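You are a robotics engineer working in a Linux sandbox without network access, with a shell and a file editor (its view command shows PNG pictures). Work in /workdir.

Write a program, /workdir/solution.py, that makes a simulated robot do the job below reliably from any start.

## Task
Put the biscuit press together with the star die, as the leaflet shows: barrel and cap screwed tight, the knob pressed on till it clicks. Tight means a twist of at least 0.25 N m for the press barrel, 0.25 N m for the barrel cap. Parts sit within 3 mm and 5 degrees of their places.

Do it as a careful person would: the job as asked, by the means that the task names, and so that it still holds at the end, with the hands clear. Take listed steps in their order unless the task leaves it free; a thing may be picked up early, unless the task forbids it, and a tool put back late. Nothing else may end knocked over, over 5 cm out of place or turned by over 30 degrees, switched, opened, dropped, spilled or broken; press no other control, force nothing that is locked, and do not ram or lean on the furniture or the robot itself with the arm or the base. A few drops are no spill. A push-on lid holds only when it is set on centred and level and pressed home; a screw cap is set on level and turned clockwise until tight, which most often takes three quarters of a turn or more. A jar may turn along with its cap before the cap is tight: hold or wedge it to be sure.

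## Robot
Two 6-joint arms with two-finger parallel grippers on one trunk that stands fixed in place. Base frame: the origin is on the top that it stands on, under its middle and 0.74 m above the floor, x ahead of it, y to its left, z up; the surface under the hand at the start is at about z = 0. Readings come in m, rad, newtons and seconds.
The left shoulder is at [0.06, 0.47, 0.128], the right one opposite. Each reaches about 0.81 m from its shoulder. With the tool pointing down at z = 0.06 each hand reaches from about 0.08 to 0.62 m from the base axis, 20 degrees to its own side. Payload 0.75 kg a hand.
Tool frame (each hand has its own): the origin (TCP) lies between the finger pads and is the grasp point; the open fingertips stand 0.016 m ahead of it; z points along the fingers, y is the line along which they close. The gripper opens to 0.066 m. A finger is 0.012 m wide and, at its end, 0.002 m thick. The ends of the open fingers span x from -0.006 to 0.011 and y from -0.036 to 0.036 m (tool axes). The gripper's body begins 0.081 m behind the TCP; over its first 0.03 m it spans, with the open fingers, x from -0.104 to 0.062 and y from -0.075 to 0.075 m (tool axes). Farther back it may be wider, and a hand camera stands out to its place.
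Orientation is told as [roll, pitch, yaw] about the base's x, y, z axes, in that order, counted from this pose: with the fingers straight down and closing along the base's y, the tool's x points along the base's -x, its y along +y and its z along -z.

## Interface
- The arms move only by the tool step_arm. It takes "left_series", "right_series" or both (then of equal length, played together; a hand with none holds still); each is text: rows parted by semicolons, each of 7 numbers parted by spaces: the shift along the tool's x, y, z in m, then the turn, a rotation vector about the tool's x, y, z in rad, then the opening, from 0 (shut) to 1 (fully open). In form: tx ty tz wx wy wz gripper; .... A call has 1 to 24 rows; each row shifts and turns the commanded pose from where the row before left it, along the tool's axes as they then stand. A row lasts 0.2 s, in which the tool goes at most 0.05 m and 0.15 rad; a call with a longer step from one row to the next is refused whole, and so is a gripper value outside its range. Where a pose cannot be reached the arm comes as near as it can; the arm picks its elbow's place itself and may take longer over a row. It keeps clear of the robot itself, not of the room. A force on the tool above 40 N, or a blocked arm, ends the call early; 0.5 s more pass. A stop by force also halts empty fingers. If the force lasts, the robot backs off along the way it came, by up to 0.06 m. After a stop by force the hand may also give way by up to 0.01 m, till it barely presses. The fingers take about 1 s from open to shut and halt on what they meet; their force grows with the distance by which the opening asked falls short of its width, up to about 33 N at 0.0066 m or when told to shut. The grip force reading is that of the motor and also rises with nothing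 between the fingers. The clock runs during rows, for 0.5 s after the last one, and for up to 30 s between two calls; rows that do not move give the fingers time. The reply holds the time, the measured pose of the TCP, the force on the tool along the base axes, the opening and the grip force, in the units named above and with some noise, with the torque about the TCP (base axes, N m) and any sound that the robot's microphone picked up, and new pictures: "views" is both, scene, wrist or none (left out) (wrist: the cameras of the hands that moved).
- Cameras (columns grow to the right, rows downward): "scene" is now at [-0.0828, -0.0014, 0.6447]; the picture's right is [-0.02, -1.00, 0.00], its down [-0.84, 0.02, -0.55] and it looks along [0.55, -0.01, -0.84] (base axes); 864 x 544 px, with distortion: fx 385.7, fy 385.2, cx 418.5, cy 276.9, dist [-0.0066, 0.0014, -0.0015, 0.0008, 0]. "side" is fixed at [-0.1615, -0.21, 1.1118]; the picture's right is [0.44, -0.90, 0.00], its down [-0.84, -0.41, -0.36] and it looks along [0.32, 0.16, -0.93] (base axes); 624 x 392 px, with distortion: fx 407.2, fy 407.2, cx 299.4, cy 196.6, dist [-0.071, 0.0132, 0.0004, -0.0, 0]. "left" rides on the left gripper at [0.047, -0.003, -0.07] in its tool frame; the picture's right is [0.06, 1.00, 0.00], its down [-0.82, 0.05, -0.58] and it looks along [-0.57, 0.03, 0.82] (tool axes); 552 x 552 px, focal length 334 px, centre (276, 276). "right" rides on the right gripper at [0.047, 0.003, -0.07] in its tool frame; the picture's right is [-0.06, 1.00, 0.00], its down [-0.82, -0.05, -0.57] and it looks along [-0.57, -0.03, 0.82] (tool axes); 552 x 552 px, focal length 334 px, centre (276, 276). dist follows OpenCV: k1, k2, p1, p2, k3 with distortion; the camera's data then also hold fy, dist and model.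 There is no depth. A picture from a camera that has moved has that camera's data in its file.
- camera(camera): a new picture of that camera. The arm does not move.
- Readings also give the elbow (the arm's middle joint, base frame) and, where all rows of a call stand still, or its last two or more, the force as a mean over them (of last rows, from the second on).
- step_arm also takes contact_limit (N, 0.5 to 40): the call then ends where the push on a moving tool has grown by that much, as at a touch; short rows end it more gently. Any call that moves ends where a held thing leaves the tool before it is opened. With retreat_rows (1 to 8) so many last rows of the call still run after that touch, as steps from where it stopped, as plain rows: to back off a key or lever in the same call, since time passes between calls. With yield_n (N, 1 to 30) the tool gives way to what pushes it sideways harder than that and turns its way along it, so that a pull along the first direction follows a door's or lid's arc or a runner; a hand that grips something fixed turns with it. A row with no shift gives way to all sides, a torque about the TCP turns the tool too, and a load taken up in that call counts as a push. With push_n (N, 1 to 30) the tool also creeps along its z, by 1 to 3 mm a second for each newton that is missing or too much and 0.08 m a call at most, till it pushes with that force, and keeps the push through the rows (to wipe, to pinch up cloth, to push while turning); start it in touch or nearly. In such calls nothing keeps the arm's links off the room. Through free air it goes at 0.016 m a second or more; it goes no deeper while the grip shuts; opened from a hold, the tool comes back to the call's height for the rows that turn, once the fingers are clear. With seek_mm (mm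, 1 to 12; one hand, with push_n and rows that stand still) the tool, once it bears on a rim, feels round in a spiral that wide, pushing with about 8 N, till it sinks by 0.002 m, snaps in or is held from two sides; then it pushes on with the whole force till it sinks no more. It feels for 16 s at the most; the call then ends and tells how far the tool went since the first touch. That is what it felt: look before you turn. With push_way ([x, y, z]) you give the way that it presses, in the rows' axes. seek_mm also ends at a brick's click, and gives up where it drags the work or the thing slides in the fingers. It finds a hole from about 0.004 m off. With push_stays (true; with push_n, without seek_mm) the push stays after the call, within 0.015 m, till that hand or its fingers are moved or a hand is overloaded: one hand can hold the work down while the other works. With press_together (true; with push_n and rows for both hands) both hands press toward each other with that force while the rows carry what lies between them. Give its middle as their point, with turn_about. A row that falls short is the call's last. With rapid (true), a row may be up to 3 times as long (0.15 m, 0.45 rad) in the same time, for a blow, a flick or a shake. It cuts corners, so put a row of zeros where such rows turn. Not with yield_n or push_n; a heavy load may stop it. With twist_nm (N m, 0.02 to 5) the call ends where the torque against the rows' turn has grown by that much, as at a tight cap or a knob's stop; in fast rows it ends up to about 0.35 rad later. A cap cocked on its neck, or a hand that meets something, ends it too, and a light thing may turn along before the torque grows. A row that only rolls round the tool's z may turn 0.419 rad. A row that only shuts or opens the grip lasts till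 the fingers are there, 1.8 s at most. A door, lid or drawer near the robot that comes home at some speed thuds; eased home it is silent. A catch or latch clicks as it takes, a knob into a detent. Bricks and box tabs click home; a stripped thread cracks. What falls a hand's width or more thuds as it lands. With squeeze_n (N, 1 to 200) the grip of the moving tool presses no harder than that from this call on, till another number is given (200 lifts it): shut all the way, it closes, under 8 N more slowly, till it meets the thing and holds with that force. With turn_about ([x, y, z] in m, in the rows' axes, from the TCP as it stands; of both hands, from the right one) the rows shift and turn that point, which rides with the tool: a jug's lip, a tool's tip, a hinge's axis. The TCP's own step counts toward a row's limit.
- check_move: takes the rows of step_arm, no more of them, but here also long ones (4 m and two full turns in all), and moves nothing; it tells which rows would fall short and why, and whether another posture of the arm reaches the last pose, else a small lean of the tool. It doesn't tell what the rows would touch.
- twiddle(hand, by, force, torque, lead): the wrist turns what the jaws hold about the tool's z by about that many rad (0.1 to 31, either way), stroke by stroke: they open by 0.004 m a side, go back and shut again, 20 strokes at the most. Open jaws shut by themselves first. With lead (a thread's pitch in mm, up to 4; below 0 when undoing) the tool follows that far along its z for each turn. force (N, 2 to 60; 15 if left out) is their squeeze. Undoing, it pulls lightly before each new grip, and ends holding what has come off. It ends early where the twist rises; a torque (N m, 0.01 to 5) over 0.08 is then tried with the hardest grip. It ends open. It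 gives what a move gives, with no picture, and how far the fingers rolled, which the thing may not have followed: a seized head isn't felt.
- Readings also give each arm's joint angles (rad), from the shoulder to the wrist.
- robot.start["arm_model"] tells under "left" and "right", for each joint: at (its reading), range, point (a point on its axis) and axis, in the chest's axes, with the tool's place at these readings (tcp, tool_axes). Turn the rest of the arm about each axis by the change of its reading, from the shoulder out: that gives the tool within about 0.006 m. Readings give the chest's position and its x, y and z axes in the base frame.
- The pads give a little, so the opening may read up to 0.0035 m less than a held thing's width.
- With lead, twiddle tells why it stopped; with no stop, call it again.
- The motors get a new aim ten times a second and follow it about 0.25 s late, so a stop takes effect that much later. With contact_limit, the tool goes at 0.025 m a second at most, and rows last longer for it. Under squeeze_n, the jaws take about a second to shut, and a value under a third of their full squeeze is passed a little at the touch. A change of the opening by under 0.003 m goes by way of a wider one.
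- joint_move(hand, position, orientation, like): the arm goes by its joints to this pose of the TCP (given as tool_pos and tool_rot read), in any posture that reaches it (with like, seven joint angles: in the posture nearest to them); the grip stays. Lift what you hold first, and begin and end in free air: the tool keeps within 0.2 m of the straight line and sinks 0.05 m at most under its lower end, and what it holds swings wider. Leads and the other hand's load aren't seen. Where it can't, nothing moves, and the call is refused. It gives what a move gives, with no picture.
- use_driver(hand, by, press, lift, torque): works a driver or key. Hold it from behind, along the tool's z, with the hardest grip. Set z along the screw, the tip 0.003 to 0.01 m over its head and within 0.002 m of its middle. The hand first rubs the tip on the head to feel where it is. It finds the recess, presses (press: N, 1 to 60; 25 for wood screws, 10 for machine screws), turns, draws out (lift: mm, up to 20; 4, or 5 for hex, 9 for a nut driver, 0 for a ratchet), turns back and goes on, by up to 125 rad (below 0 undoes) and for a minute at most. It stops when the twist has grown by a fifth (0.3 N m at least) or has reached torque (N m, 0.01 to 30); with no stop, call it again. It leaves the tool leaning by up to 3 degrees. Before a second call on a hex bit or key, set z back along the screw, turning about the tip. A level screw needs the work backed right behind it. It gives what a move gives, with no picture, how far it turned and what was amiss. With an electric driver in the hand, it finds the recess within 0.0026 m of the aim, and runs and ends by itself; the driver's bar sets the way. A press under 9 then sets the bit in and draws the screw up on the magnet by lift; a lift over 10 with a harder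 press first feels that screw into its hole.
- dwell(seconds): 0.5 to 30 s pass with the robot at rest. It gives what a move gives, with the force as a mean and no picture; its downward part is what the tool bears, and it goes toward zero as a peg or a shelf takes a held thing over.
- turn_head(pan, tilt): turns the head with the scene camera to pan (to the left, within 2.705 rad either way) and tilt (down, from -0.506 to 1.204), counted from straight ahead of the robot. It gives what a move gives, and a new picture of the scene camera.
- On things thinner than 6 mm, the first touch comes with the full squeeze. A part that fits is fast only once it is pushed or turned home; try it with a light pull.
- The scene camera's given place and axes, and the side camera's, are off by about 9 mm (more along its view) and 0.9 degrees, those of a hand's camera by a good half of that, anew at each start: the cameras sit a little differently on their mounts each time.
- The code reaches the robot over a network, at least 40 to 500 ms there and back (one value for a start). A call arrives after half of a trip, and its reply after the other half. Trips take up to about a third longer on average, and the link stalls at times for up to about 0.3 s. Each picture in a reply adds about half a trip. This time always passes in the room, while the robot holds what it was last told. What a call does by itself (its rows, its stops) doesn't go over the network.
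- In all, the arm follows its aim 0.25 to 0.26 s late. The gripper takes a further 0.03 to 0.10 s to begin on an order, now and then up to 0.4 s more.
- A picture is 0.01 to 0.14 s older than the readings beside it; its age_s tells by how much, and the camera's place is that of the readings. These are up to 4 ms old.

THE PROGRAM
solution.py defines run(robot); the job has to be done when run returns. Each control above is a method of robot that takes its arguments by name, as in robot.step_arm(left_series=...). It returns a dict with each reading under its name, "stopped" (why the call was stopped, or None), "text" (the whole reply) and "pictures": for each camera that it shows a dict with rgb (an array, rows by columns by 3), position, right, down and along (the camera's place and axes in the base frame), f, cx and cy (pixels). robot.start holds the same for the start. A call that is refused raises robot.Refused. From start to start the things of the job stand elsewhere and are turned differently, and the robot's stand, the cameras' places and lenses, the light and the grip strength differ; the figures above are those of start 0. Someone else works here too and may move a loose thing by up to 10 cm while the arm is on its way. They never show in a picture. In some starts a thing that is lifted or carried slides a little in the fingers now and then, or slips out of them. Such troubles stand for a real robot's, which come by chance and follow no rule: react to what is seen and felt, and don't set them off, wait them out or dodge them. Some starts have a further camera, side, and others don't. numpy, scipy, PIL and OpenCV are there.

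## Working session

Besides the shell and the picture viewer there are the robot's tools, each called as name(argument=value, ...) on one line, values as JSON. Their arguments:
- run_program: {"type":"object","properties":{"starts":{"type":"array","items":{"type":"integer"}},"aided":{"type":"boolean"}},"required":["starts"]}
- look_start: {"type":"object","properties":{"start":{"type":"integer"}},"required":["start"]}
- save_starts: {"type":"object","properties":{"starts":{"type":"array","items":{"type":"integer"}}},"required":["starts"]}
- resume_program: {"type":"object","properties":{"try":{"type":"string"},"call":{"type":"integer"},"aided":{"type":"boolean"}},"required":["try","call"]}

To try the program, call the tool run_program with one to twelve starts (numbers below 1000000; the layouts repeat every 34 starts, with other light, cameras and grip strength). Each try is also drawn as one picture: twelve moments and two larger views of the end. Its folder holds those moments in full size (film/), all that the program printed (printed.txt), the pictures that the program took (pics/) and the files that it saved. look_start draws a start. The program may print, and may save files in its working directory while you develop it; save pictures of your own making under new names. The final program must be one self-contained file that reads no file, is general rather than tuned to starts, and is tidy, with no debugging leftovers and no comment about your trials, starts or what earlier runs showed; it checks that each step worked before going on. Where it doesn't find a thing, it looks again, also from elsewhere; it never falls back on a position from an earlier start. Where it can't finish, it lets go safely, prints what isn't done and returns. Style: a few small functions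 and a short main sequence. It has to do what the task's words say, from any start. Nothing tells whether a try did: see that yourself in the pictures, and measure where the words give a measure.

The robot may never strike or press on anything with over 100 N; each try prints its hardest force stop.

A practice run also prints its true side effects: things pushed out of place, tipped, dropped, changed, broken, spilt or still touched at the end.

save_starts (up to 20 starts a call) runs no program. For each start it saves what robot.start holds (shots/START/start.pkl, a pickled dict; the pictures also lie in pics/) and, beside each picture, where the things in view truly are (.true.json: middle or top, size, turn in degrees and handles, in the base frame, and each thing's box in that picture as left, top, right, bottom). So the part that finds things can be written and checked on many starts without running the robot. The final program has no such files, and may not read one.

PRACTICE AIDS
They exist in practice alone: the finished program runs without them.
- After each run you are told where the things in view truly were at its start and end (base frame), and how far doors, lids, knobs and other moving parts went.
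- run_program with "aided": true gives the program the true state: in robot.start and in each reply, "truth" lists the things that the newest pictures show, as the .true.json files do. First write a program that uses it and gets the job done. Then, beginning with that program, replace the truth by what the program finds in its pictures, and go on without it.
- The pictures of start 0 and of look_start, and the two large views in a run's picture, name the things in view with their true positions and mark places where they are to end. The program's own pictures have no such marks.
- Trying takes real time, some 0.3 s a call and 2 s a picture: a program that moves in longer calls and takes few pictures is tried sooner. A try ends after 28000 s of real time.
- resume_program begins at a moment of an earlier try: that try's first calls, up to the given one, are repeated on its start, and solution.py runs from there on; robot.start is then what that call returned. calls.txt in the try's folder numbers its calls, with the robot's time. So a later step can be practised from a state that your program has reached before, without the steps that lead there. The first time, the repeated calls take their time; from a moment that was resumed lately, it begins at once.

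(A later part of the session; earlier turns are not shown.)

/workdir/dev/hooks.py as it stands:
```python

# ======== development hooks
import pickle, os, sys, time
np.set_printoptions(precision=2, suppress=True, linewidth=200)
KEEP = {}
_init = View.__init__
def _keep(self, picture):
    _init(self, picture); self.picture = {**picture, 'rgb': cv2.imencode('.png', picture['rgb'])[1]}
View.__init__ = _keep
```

View /workdir/v/m.png

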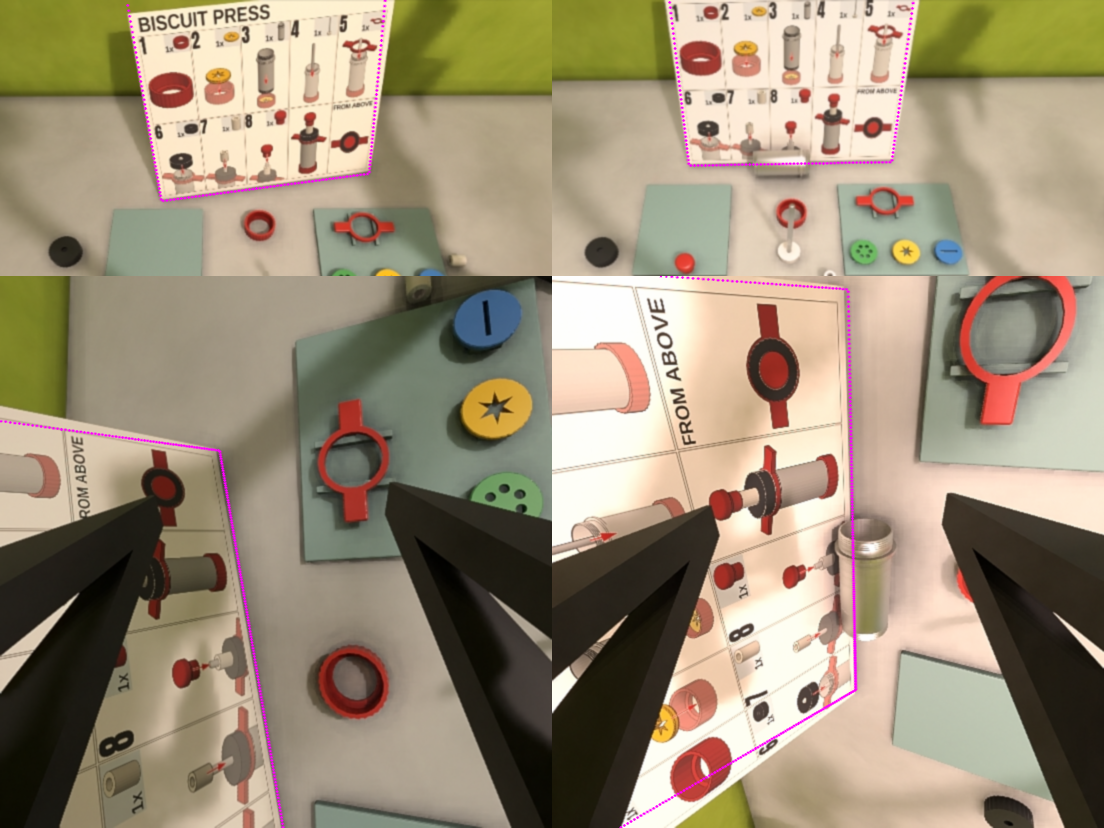

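```bash
cd /workdir; cat build.sh; wc -l src/*.py; cat src/a_geometry.py src/b_shapes.py
```

```text
#!/bin/bash
# build.sh [devtail]  -> solution.py ; dev/sol.py is the importable copy
cd /workdir; cat src/*.py > dev/sol.py; cp dev/sol.py solution.py
if [ -n "$1" ]; then cat dev/hooks.py "$1" >> solution.py; fi
python3 -m pyflakes dev/sol.py 2>/dev/null; python3 -c "import ast;ast.parse(open('/workdir/solution.py').read())"
  143 src/a_geometry.py
  101 src/b_shapes.py
  147 src/c_vision.py
  151 src/d_arm.py
   60 src/e_room.py
  134 src/f_calibrate.py
  736 total
"""Puts the biscuit press together with the star die, in the leaflet's order.

The arms first calibrate themselves on the two boards. Every part is then found by matching its
outline in the pictures, and all moves are checked against a model of what stands on the table.
Lengths are in metres, except in the tables of shapes; poses are 4 x 4 matrices in the base frame.
"""
import functools
import itertools

import cv2
import numpy as np
from scipy.spatial import ConvexHull
from scipy.spatial.transform import Rotation

MM = 0.001
DEG = np.pi / 180
X, Y, Z = np.eye(3)


class Trouble(Exception):
    """A step did not work; the text says what was seen or felt."""


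# ---------------------------------------------------------------- poses and kinematics

def turn(vector):
    return cv2.Rodrigues(np.asarray(vector, float))[0]


def turn_vector(rotation):
    return Rotation.from_matrix(rotation).as_rotvec()


def pose(rotation=np.eye(3), position=(0, 0, 0)):
    result = np.eye(4)
    result[:3, :3], result[:3, 3] = rotation, position
    return result


def shift(vector):
    return pose(position=vector)


def nudge(six):
    """The pose given by a shift and a rotation vector."""
    return pose(turn(six[3:]), six[:3])


def inverse(frame):
    return pose(frame[:3, :3].T, -frame[:3, :3].T @ frame[:3, 3])


def apply(frame, points):
    return np.asarray(points) @ frame[:3, :3].T + frame[:3, 3]


def norm(vectors):
    return np.linalg.norm(vectors, axis=-1)


def unit(vectors):
    return vectors / (norm(vectors)[..., None] + 1e-12)


def heading(angle):
    return np.stack([np.cos(angle), np.sin(angle), 0 * angle], -1)


def corners(*ranges):
    return np.array(list(itertools.product(*ranges)), float)


def level(x, y, yaw, z=0.0):
    return pose(turn(Z * yaw), (x, y, z))


def between(start, end, share):
    """The pose that lies this share of the straight way from start to end."""
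    return pose(turn(turn_vector(end[:3, :3] @ start[:3, :3].T) * share) @ start[:3, :3],
                start[:3, 3] + (end[:3, 3] - start[:3, 3]) * share)


def difference(start, end):
    return np.r_[end[:3, 3] - start[:3, 3], turn_vector(end[:3, :3] @ start[:3, :3].T)]


def lean(frame):
    """The angle between a part's axis and the vertical."""
    return np.arccos(np.clip(frame[2, 2], -1, 1))


DOWN = np.diag([-1.0, 1.0, -1.0])
SHOULDER = {"left": np.array([0.06, 0.47, 0.1283]), "right": np.array([0.06, -0.47, 0.1283])}
JOINT_SIGNS = {"left": np.array([-1, 1, 1, -1, 1, -1]), "right": np.ones(6)}
JOINT_AXES = np.array([Z, Y, Y, Z, Y, Z])
JOINT_STEPS = np.array([[0, 0, 0], [0, 0, 0], [0.05955, 0, 0.3], [0, 0, 0.2], [0, 0, 0.1], [0, 0, 0.2]])
JOINT_LOW = np.array([-2.0, -1.5, 0.45, -2.9, -1.7, -2.93])
JOINT_HIGH = np.array([2.0, 1.17, 2.95, 2.9, 2.12, 2.93])


def tool_rotation(azimuth, tilt=0.0):
    """Fingers down, closing across the azimuth, and tilted to point toward it."""
    return turn(Z * azimuth) @ turn(-Y * tilt) @ DOWN


def link_frames(hand, joints):
    """The frames after each joint; the last one is the tool's."""
    frames = [shift(SHOULDER[hand])]
    for axis, step, angle in zip(JOINT_AXES, JOINT_STEPS, joints):
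        frames.append(frames[-1] @ pose(turn(axis * angle), step))
    return frames[1:]


def tool_pose(hand, joints):
    return link_frames(hand, joints)[-1]


def joints_for(hand, tool, near=np.zeros(6)):
    """The elbow-up joint angles for a tool pose, with the wrist's rolls nearest to given ones."""
    wrist = tool[:3, 3] - tool[:3, 2] * JOINT_STEPS[5, 2] - SHOULDER[hand]
    upper, fore = norm(JOINT_STEPS[2]), JOINT_STEPS[3:5, 2].sum()
    crank = np.arctan2(*JOINT_STEPS[2, ::2])
    bend = np.arccos(np.clip((wrist @ wrist - upper ** 2 - fore ** 2) / (2 * upper * fore), -1, 1))
    waist = np.arctan2(wrist[1], wrist[0])
    pitch = np.arctan2(norm(wrist[:2]), wrist[2]) - np.arctan2(fore * np.sin(bend), upper + fore * np.cos(bend))
    rest = (turn(Z * waist) @ turn(Y * (pitch + bend))).T @ tool[:3, :3]
    roll = np.arctan2(rest[1, 2], rest[0, 2])
    roll -= np.pi * np.round((roll - near[3]) / np.pi)
    rest = turn(-Z * roll) @ rest
    spin = np.arctan2(rest[1, 0], rest[1, 1])
    spin -= 2 * np.pi * np.round((spin - near[5]) / (2 * np.pi))
    return np.array([waist, pitch - crank, bend + crank, roll, np.arctan2(rest[0, 2], rest[2, 2]), spin])


def in_range(joints):
    return bool(np.all(joints > JOINT_LOW) and np.all(joints < JOINT_HIGH))


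def slopes(function, x, step=1e-5):
    """A function's value at x and its derivatives there."""
    value = function(x)
    return value, np.stack([(function(x + step * way) - value) / step for way in np.eye(len(x))], -1)


# ---------------------------------------------------------------- shapes

class Shape:
    """A turned part, given by a closed (radius, height) profile in mm and any further straight edges.

    tilts are the angles of its axis, in degrees, at which it may come to lie.
    """

    def __init__(self, colour, profile, tilts=(), lines=()):
        self.colour, self.tilts = colour, tilts
        self.corners = np.array(profile, float).reshape(-1, 2) * MM
        self.sides = np.roll(self.corners, -1, 0) - self.corners
        self.before = np.roll(self.sides, 1, 0)
        self.lines = np.array(lines, float).reshape(-1, 2, 3) * MM
        self.hull = np.vstack([r * heading(np.arange(16) * np.pi / 8) + z * Z for r, z in self.corners] + list(self.lines))
        self.middle = Z * self.hull[:, 2].max() / 2
        self.reach = norm(self.hull - self.middle).max()

    def hides(self, points, eye):
        """Which points (in the part's frame) the part itself hides from the eye."""
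        ray = unit(eye - points)[:, None]
        start = points[:, None] + ray * 0.3 * MM
        (r, z), (dr, dz) = self.corners.T, self.sides.T
        a = dz * r + dr * (start[..., 2] - z)
        b = dr * ray[..., 2]
        qa = dz ** 2 * (ray[..., :2] ** 2).sum(-1) - b ** 2 + 1e-18
        qb = dz ** 2 * (ray * start)[..., :2].sum(-1) - a * b
        qc = dz ** 2 * (start[..., :2] ** 2).sum(-1) - a ** 2
        gap = qb ** 2 - qa * qc + np.where(dz == 0, 1e-9 * qb ** 2, -(qa * 0.4 * MM) ** 2)
        hidden = np.zeros(len(points), bool)
        for sign in (1, -1):
            reach = (-qb + sign * np.sqrt(np.maximum(gap, 0))) / qa
            hit = start + ray * reach[..., None]
            along = ((norm(hit[..., :2]) - r) * dr + (hit[..., 2] - z) * dz) / (dr ** 2 + dz ** 2)
            hidden |= ((gap >= 0) & (reach > 0) & (along > 0) & (along < 1)).any(1)
        return hidden

    def edges(self, eye, spacing):
        """Points on the edges that show from the eye, and the edges' directions, in the part's frame."""
        points, ways = [], []
        away, azimuth = norm(eye[:2]), np.arctan2(eye[1], eye[0])

        def straight(a, b):
            count = int(norm(b - a) / spacing + 0.5)
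            points.append(a + np.outer((np.arange(count) + 0.5) / max(count, 1), b - a))
            ways.append(np.tile(unit(b - a), (count, 1)))

        for (r, z), side, before in zip(self.corners, self.sides, self.before):
            if r > 0 and before[0] * side[1] > before[1] * side[0]:
                angle = np.linspace(0, 2 * np.pi, max(10, int(2 * np.pi * r / spacing)), endpoint=False)
                facing = [s[1] * (away * np.cos(angle) - r) - s[0] * (eye[2] - z) > 0 for s in (side, before)]
                sharp = unit(side) @ unit(before) < 0.65
                angle = azimuth + angle[(facing[0] != facing[1]) | (sharp & facing[0])]
                points.append(r * heading(angle) + z * Z)
                ways.append(heading(angle + np.pi / 2))
            touch = r + side[0] * (eye[2] - z) / side[1] if side[1] > 0 else np.inf
            for sign in (1, -1) if abs(touch) < away else ():
                out = heading(azimuth + sign * np.arccos(touch / away))
                straight(r * out + z * Z, (r + side[0]) * out + (z + side[1]) * Z)
        for a, b in self.lines:
            straight(a, b)
        points, ways = np.vstack(points), np.vstack(ways)
        seen = ~self.hides(points, eye)
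        return points[seen], ways[seen]

    def skin(self, spacing):
        """Points spread over the part's surface."""
        rings = []
        for corner, side in zip(self.corners, self.sides):
            count = int(norm(side) / spacing) + 1
            for r, z in corner + np.outer((np.arange(count) + 0.5) / count, side):
                rings.append(r * heading(np.arange(0, 2 * np.pi - 1e-6, spacing / (r + 1e-6))) + z * Z)
        return np.vstack(rings)


def tube(inner, outer, height):
    return [(inner, 0), (outer, 0), (outer, height), (inner, height)]


def chain(*points):
    return list(zip(points, points[1:]))


WINGS = [line for s in (1, -1) for line in chain((29 * s, 10, 6), (54 * s, 10, 6), (54 * s, -10, 6), (29 * s, -10, 6))]
SHAPES = {
    "ring": Shape("red", [(18.75, 0), (28.1, 0), (28.1, 18), (24.5, 18), (24.5, 4), (18.75, 4)], (12,)),
    "die": Shape("yellow", tube(0, 23.7, 4.5), (15,)),
    "barrel": Shape("plain", [(21.9, 0), (23.3, 0), (23.9, 0.8), (23.9, 92), (27.4, 92), (27.4, 95), (23.9, 95),
                              (23.9, 109.2), (23.2, 110), (21.9, 110)], (88, 78, 98)),
    "plunger": Shape("plain", [(0, 0), (20.4, 0), (20.4, 12.5), (4.45, 12.5), (4.45, 153), (2.9, 155), (0, 155)],
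                     (96, 89)),
    "grip": Shape("red", tube(24.5, 30, 6), lines=WINGS),
    "cap": Shape("black", [(24.5, 0), (27.7, 0), (27.7, 16), (5.1, 16), (5.1, 12), (24.5, 12)], (12,)),
    "sleeve": Shape("plain", tube(4.9, 10.1, 24), (90,)),
    "knob": Shape("red", [(4.5, 0), (11, 0), (11, 14), (15, 15.5), (16.7, 18.3), (16.7, 25), (15.4, 27.8), (13, 29),
                          (0, 29), (0, 12), (4.5, 12)], (74, 90)),
    "flower die": Shape("green", tube(0, 23.7, 4.5)),
    "ribbon die": Shape("blue", tube(0, 23.7, 4.5)),
}
LEAFLET = Shape("plain", [], lines=chain((0, 210, 0), (193, 210, 265), (193, -210, 265), (0, -210, 0), (0, 210, 0)))
```

```bash
cd /workdir; cat src/c_vision.py src/d_arm.py
```

```text
# ---------------------------------------------------------------- pictures

class View:
    """An undistorted picture, the pose of its camera and the pixels that something else covers."""

    def __init__(self, picture):
        rgb = np.ascontiguousarray(picture["rgb"])
        self.focal = np.array([picture["f"], picture.get("fy", picture["f"])])
        self.centre = np.array([picture["cx"], picture["cy"]]) - 0.5
        if "dist" in picture:
            matrix = np.diag([*self.focal, 1.0])
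            matrix[:2, 2] = self.centre
            rgb = cv2.undistort(rgb, matrix, np.array(picture["dist"], float))
        self.rgb = cv2.GaussianBlur(rgb.astype(np.float32), (0, 0), 0.7)
        axes = np.stack([picture["right"], picture["down"], picture["along"]], 1)
        self.camera = pose(Rotation.from_matrix(axes).as_matrix(), picture["position"])
        self.covered = np.ones(rgb.shape[:2], np.float32)
        self.covered[3:-3, 3:-3] = 0
        self.screens = []

    def project(self, points, camera=None):
        local = apply(inverse(self.camera if camera is None else camera), points)
        return local[..., :2] / np.maximum(local[..., 2:], 0.005) * self.focal + self.centre

    def at_height(self, pixels, height):
        """The points of a level plane that these pixels show."""
        rays = np.insert((pixels - self.centre) / self.focal, 2, 1, axis=-1) @ self.camera[:3, :3].T
        eye = self.camera[:3, 3]
        return eye + rays * (height - eye[2]) / np.minimum(rays[..., 2:], -1e-3)

    def cover(self, points, margin=3):
        outline = cv2.convexHull(np.clip(self.project(points), -5000, 5000).astype(np.int32))
        cv2.fillConvexPoly(self.covered, outline, 1)
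        cv2.polylines(self.covered, [outline], True, 1, 2 * margin)

    def shows(self, pixels):
        return sample(self.covered, pixels, 1) == 0

    def across(self, points, ways):
        """The pixels of points on edges, and the edges' normals in the picture."""
        pixels = self.project(points)
        along = unit(self.project(points + ways * 1e-4) - pixels)
        return pixels, along[:, ::-1] * [1, -1]

    def outline(self, shape, place, step):
        """A part's edge points, about step pixels apart: in its own frame, as pixels, and their normals."""
        eye = apply(inverse(place), self.camera[:3, 3])
        points, ways = shape.edges(eye, step * norm(eye - shape.middle) / self.focal[0])
        for other, at in self.screens:
            if other is not shape:
                seen = ~other.hides(apply(inverse(at) @ place, points), apply(inverse(at), self.camera[:3, 3]))
                points, ways = points[seen], ways[seen]
        return (points, *self.across(apply(place, points), ways @ place[:3, :3].T))

    def edge_maps(self):
        """For eight directions of the normal, how near each pixel is to a clear edge (0 to 1)."""
        dx, dy = (cv2.Sobel(self.rgb, -1, *order) / 8 for order in ((1, 0), (0, 1)))
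        normals = heading(np.arange(8) * np.pi / 8).astype(np.float32)
        slope = np.array([norm(dx * nx + dy * ny) for nx, ny, _ in normals])
        maps = np.clip(slope / 4 - 0.25, 0, 1) * np.clip((slope / (slope.max(0) + 1e-3) - 0.85) * 10, 0, 1)
        for k, normal in enumerate(normals[:, 1::-1].round().astype(int)):
            maps[k] *= slope[k] >= np.maximum(np.roll(slope[k], normal, (0, 1)), np.roll(slope[k], -normal, (0, 1)))
            maps[k] = cv2.GaussianBlur(cv2.dilate(maps[k], np.ones((3, 3))), (0, 0), 0.8)
        return maps

    def support(self, pixels, normals):
        """Over the last axis: how much edge lies under these pixels, and how many of them show."""
        column, row = np.moveaxis(np.clip(pixels + 0.5, 0, np.array(self.covered.shape[::-1]) - 1).astype(int), -1, 0)
        way = np.round(np.arctan2(normals[:, 1], normals[:, 0]) * 8 / np.pi).astype(int) % 8
        seen = 1 - self.covered[row, column]
        return np.array([(self.edge_maps[way, row, column] * seen).sum(-1), seen.sum(-1)])

    def nearest_edges(self, pixels, normals, spread):
        """For each pixel, the distance along its normal to the likeliest edge, and that edge's strength."""
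        reach = int(3 * spread) + 2
        offsets = np.arange(-reach - 1, reach + 1.1, 0.5)
        profile = sample(self.rgb, pixels[:, None] + normals[:, None] * offsets[:, None], 0)
        slope = norm(profile[:, 2:] - profile[:, :-2])
        before, middle, after = slope[:, :-2], slope[:, 1:-1], slope[:, 2:]
        offsets = offsets[2:-2] + 0.25 * (before - after) / np.minimum(before - 2 * middle + after, -1e-6)
        merit = np.log(np.minimum(middle, 60) + 1e-3) - (offsets / spread) ** 2 / 2
        merit[(middle < before) | (middle < after)] = -np.inf
        best = np.arange(len(pixels)), merit.argmax(1)
        found = np.isfinite(merit[best])
        return np.where(found, offsets[best], 0), middle[best] * found


def sample(image, pixels, outside):
    if not pixels.size:
        return np.zeros(pixels.shape[:-1] + image.shape[2:])
    grid = pixels.reshape(len(pixels), -1, 2).astype(np.float32)
    values = cv2.remap(image, grid, None, cv2.INTER_LINEAR, borderValue=[outside] * 3)
    return values.reshape(pixels.shape[:-1] + image.shape[2:])


def scan(shape, views, place, shifts):
    """How well the part's outline lies on edges after each of these shifts."""
    found, seen, count = np.zeros((3, len(shifts)))
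    for view in views:
        points, _, normals = view.outline(shape, place, 4)
        support = view.support(view.project(apply(place, points) + shifts[:, None]), normals)
        found, seen, count = found + support[0], seen + support[1], count + len(points)
    return (found + 0.3 * (count - seen)) / np.maximum(count, 1)


def fit(shape, views, guess, doubt, pivot, x=np.zeros(6)):
    """Moves a part onto the edges nearby; doubt tells how far it may shift and turn in the pivot's frame.

    Returns its pose and the share of its outline that lies on edges.
    """
    doubt, share = np.asarray(doubt) + 1e-9, 0.0

    def moved(x):
        return pivot @ nudge(x) @ inverse(pivot) @ guess

    for spread in (3, 2, 1.5, 1, 1, 0.7, 0.7):
        matrix, pull, hits = np.diag(doubt ** -2), -x / doubt ** 2, []
        for view in views:
            points, pixels, normals = view.outline(shape, moved(x), 4)
            seen = view.shows(pixels)
            points, pixels, normals = points[seen], pixels[seen], normals[seen]
            if len(points) < 8:
                continue
            miss, strength = view.nearest_edges(pixels, normals, spread)
            slope = slopes(lambda x: (view.project(apply(moved(x), points)) * normals).sum(1), x)[1]
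            weight = strength / (strength + 8) / (1 + (miss / spread) ** 2) ** 2 / spread ** 2 / 4
            matrix += slope.T @ (slope * weight[:, None])
            pull += slope.T @ (miss * weight)
            hits.append((abs(miss) < 1.2) * np.clip(strength / 8, 0, 1))
        x = x + np.linalg.solve(matrix, pull)
        share = np.concatenate(hits).mean() if hits else 0.0
    return moved(x), share


def locate(shape, views, guess, doubt, pivot=None):
    """Like fit, but it first searches as far as three times the doubt."""
    pivot = shift(guess[:3, 3]) if pivot is None else pivot
    steps = [np.linspace(-3 * size, 3 * size, 1 + 2 * min(int(size / (0.3 * MM)), 20)) for size in doubt[:3]]
    shifts = np.array(list(itertools.product(*steps)))
    scores, results = scan(shape, views, guess, shifts @ pivot[:3, :3].T), []
    for _ in range(3):
        best = shifts[scores.argmax()]
        results.append(fit(shape, views, guess, doubt, pivot, np.r_[best, 0, 0, 0]))
        scores[norm(shifts - best) < 2 * MM] = 0
    return max(results, key=lambda result: result[1])


# ---------------------------------------------------------------- the arms

MOUNT = {"left": nudge([0.0473, -0.00285, -0.07005, -0.4899, -0.4614, 1.4589]),
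         "right": nudge([0.0473, 0.00285, -0.07005, -0.4691, -0.4976, 1.5737])}
FULL_OPENING = 0.066
SLACK = np.array([0, 0.06, 0.03, 0, -0.06, 0])
HAND_BLOCKS = [corners((-30, 30), (-75, 75), (-105, -75)) * MM, corners((37, 62), (-14, 14), (-92, -65)) * MM,
               corners((-110, -30), (-25, 25), (-150, -100)) * MM]


def fingers(width):
    """The corners of the two fingers in the tool's frame."""
    tip, root = corners((-2, 9), (0, 2), [16.5]), corners((-28, 28), (5, 29), [-55])
    finger = np.stack([root, tip], 1).reshape(8, 3) * MM + Y * width / 2
    return [finger, finger * [1, -1, 1]]


def filled(block):
    """Points spread through a block that is given by its eight corners."""
    block = block.reshape(2, 2, 2, 3)
    shares = [np.linspace(0, 1, int(norm(np.diff(block, axis=k)).max() / (15 * MM)) + 2) for k in range(3)]
    return np.einsum("ai,bj,ck,ijkx->abcx", *[np.c_[1 - share, share] for share in shares], block).reshape(-1, 3)


@functools.lru_cache(None)
def hand_balls(width):
    """Points that stand for the hand, in the tool's frame, and how much room each of them needs."""
    groups = [(filled(finger), 3.5 * MM) for finger in fingers(width)]
    groups += [(filled(block), 10 * MM) for block in HAND_BLOCKS] + [(np.outer(np.arange(12, 22), -Z / 100), 45 * MM)]
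    return np.vstack([points for points, _ in groups]), np.concatenate([[room] * len(p) for p, room in groups])


class Arm:
    """One arm. It takes and gives true poses: errors holds those of its joints, base and camera mount."""

    def __init__(self, robot, hand, readings):
        self.robot, self.hand, self.readings = robot, hand, readings
        self.errors, self.opening, self.heard = np.zeros(18), FULL_OPENING, ""
        self.home = joints_for(hand, pose(DOWN, SHOULDER[hand] + [0.22, 0, 0.17]))

    def reading(self, name):
        return np.array(self.readings[f"{self.hand}_{name}"])

    def call(self, control, may_stop=False, **arguments):
        """Works one of the robot's controls; returns why it stopped early, where it may."""
        try:
            reply = getattr(self.robot, control)(**arguments)
        except self.robot.Refused as refusal:
            raise Trouble(f"the {self.hand} arm refused a move: {refusal}") from None
        self.readings.update(reply)
        self.heard += str(reply.get("heard", ""))
        if reply["stopped"] and not may_stop:
            raise Trouble(reply["stopped"])
        return reply["stopped"]

    def base(self, errors):
        return shift(SHOULDER[self.hand]) @ nudge(errors[6:12]) @ shift(-SHOULDER[self.hand])

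    def true_pose(self, joints, errors=None):
        errors = self.errors if errors is None else errors
        return self.base(errors) @ tool_pose(self.hand, joints + errors[:6])

    def camera(self, joints, errors=None):
        errors = self.errors if errors is None else errors
        return self.true_pose(joints, errors) @ MOUNT[self.hand] @ nudge(errors[12:])

    def solve(self, tool, near=np.zeros(6)):
        return joints_for(self.hand, inverse(self.base(self.errors)) @ tool, near + self.errors[:6]) - self.errors[:6]

    @property
    def joints(self):
        """The joint readings, made finer by the reading of the tool's position."""
        rough = np.delete(self.reading("joint angles"), 2) * JOINT_SIGNS[self.hand]
        position, slope = slopes(lambda joints: tool_pose(self.hand, joints)[:3, 3], rough)
        return rough + np.linalg.pinv(slope) @ (self.reading("tool_pos") - position)

    @property
    def tool(self):
        return self.true_pose(self.joints)

    def swing(self, goal):
        """Goes straight to these joint angles."""
        start = self.joints
        for joints in np.linspace(start, goal, int(np.max(abs(goal - start) / [0.6, 0.6, 0.6, 1, 1, 2])) + 2)[1:]:
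            tool = tool_pose(self.hand, joints)
            self.call("joint_move", hand=self.hand, position=tool[:3, 3].tolist(),
                      orientation=Rotation.from_matrix(tool[:3, :3] @ DOWN).as_euler("xyz").tolist(),
                      like=np.insert(joints * JOINT_SIGNS[self.hand], 2, 0).tolist())

    def play(self, rows, **options):
        for first in range(0, len(rows), 24):
            series = "; ".join(" ".join(f"{x:.6f}" for x in [*row, self.opening / FULL_OPENING])
                               for row in rows[first:first + 24])
            stopped = self.call("step_arm", **{f"{self.hand}_series": series}, **options)
            if stopped:
                return stopped
        return None

    def follow(self, path, pace=1.0):
        """Takes the tool through the poses of these joint angles."""
        rows, last = [], tool_pose(self.hand, self.joints)
        for joints in path:
            start, end = last, tool_pose(self.hand, joints)
            way = difference(start, end)
            count = int(max(norm(way[:3]) / 0.03, norm(way[3:]) / 0.13) / pace) + 1
            for share in np.arange(1, count + 1) / count:
                step, last = inverse(last) @ between(start, end, share), between(start, end, share)
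                rows.append([*step[:3, 3], *turn_vector(step[:3, :3])])
        self.play(rows)

    def line(self, target, pace=0.5):
        start, joints = self.tool, self.joints
        count = int(norm(difference(start, target)) / 0.1) + 1
        self.follow([self.solve(between(start, target, (k + 1) / count), joints) for k in range(count)], pace)

    def hover(self, target):
        """Comes down to the target with the slack of shoulder and elbow taken up."""
        self.line(shift(Z * 0.015) @ target)
        self.follow([self.joints - SLACK, self.joints], 0.5)
        self.line(target, 0.3)

    def creep(self, target, point=np.zeros(3), way=-Z, least=1.5 * MM, push=4.0):
        """Goes to the target in small steps and keeps a point of the tool in line; something in the way ends it.

        Returns the distance that is left.
        """
        unanswered, forces = 0.0, []
        while True:
            miss = apply(target, point) - apply(self.tool, point)
            left = miss @ way
            forces.append(-self.reading("wrist_force") @ way)
            if left < 0.4 * MM or unanswered > 5 * MM or (unanswered > 0 and forces[-1] > np.median(forces) + push):
                return left
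            step = np.clip(left / 4, least, 8 * MM)
            self.line(shift(0.6 * (miss - left * way) + step * way) @ self.tool, 1)
            gone = left - (apply(target, point) - apply(self.tool, point)) @ way
            unanswered = max(0, unanswered + min(step, 2 * MM) - 2.5 * max(gone, 0))

    def grip(self, width):
        self.opening = min(width, FULL_OPENING)
        self.play([np.zeros(6)])

    def look(self):
        self.call("dwell", seconds=0.5)
        view = View(self.robot.camera(camera=self.hand)["pictures"][self.hand])
        view.joints, view.camera = self.joints, self.camera(self.joints)
        for finger in fingers(self.reading("width")):
            view.cover(apply(self.tool, finger), 6)
        return view
```

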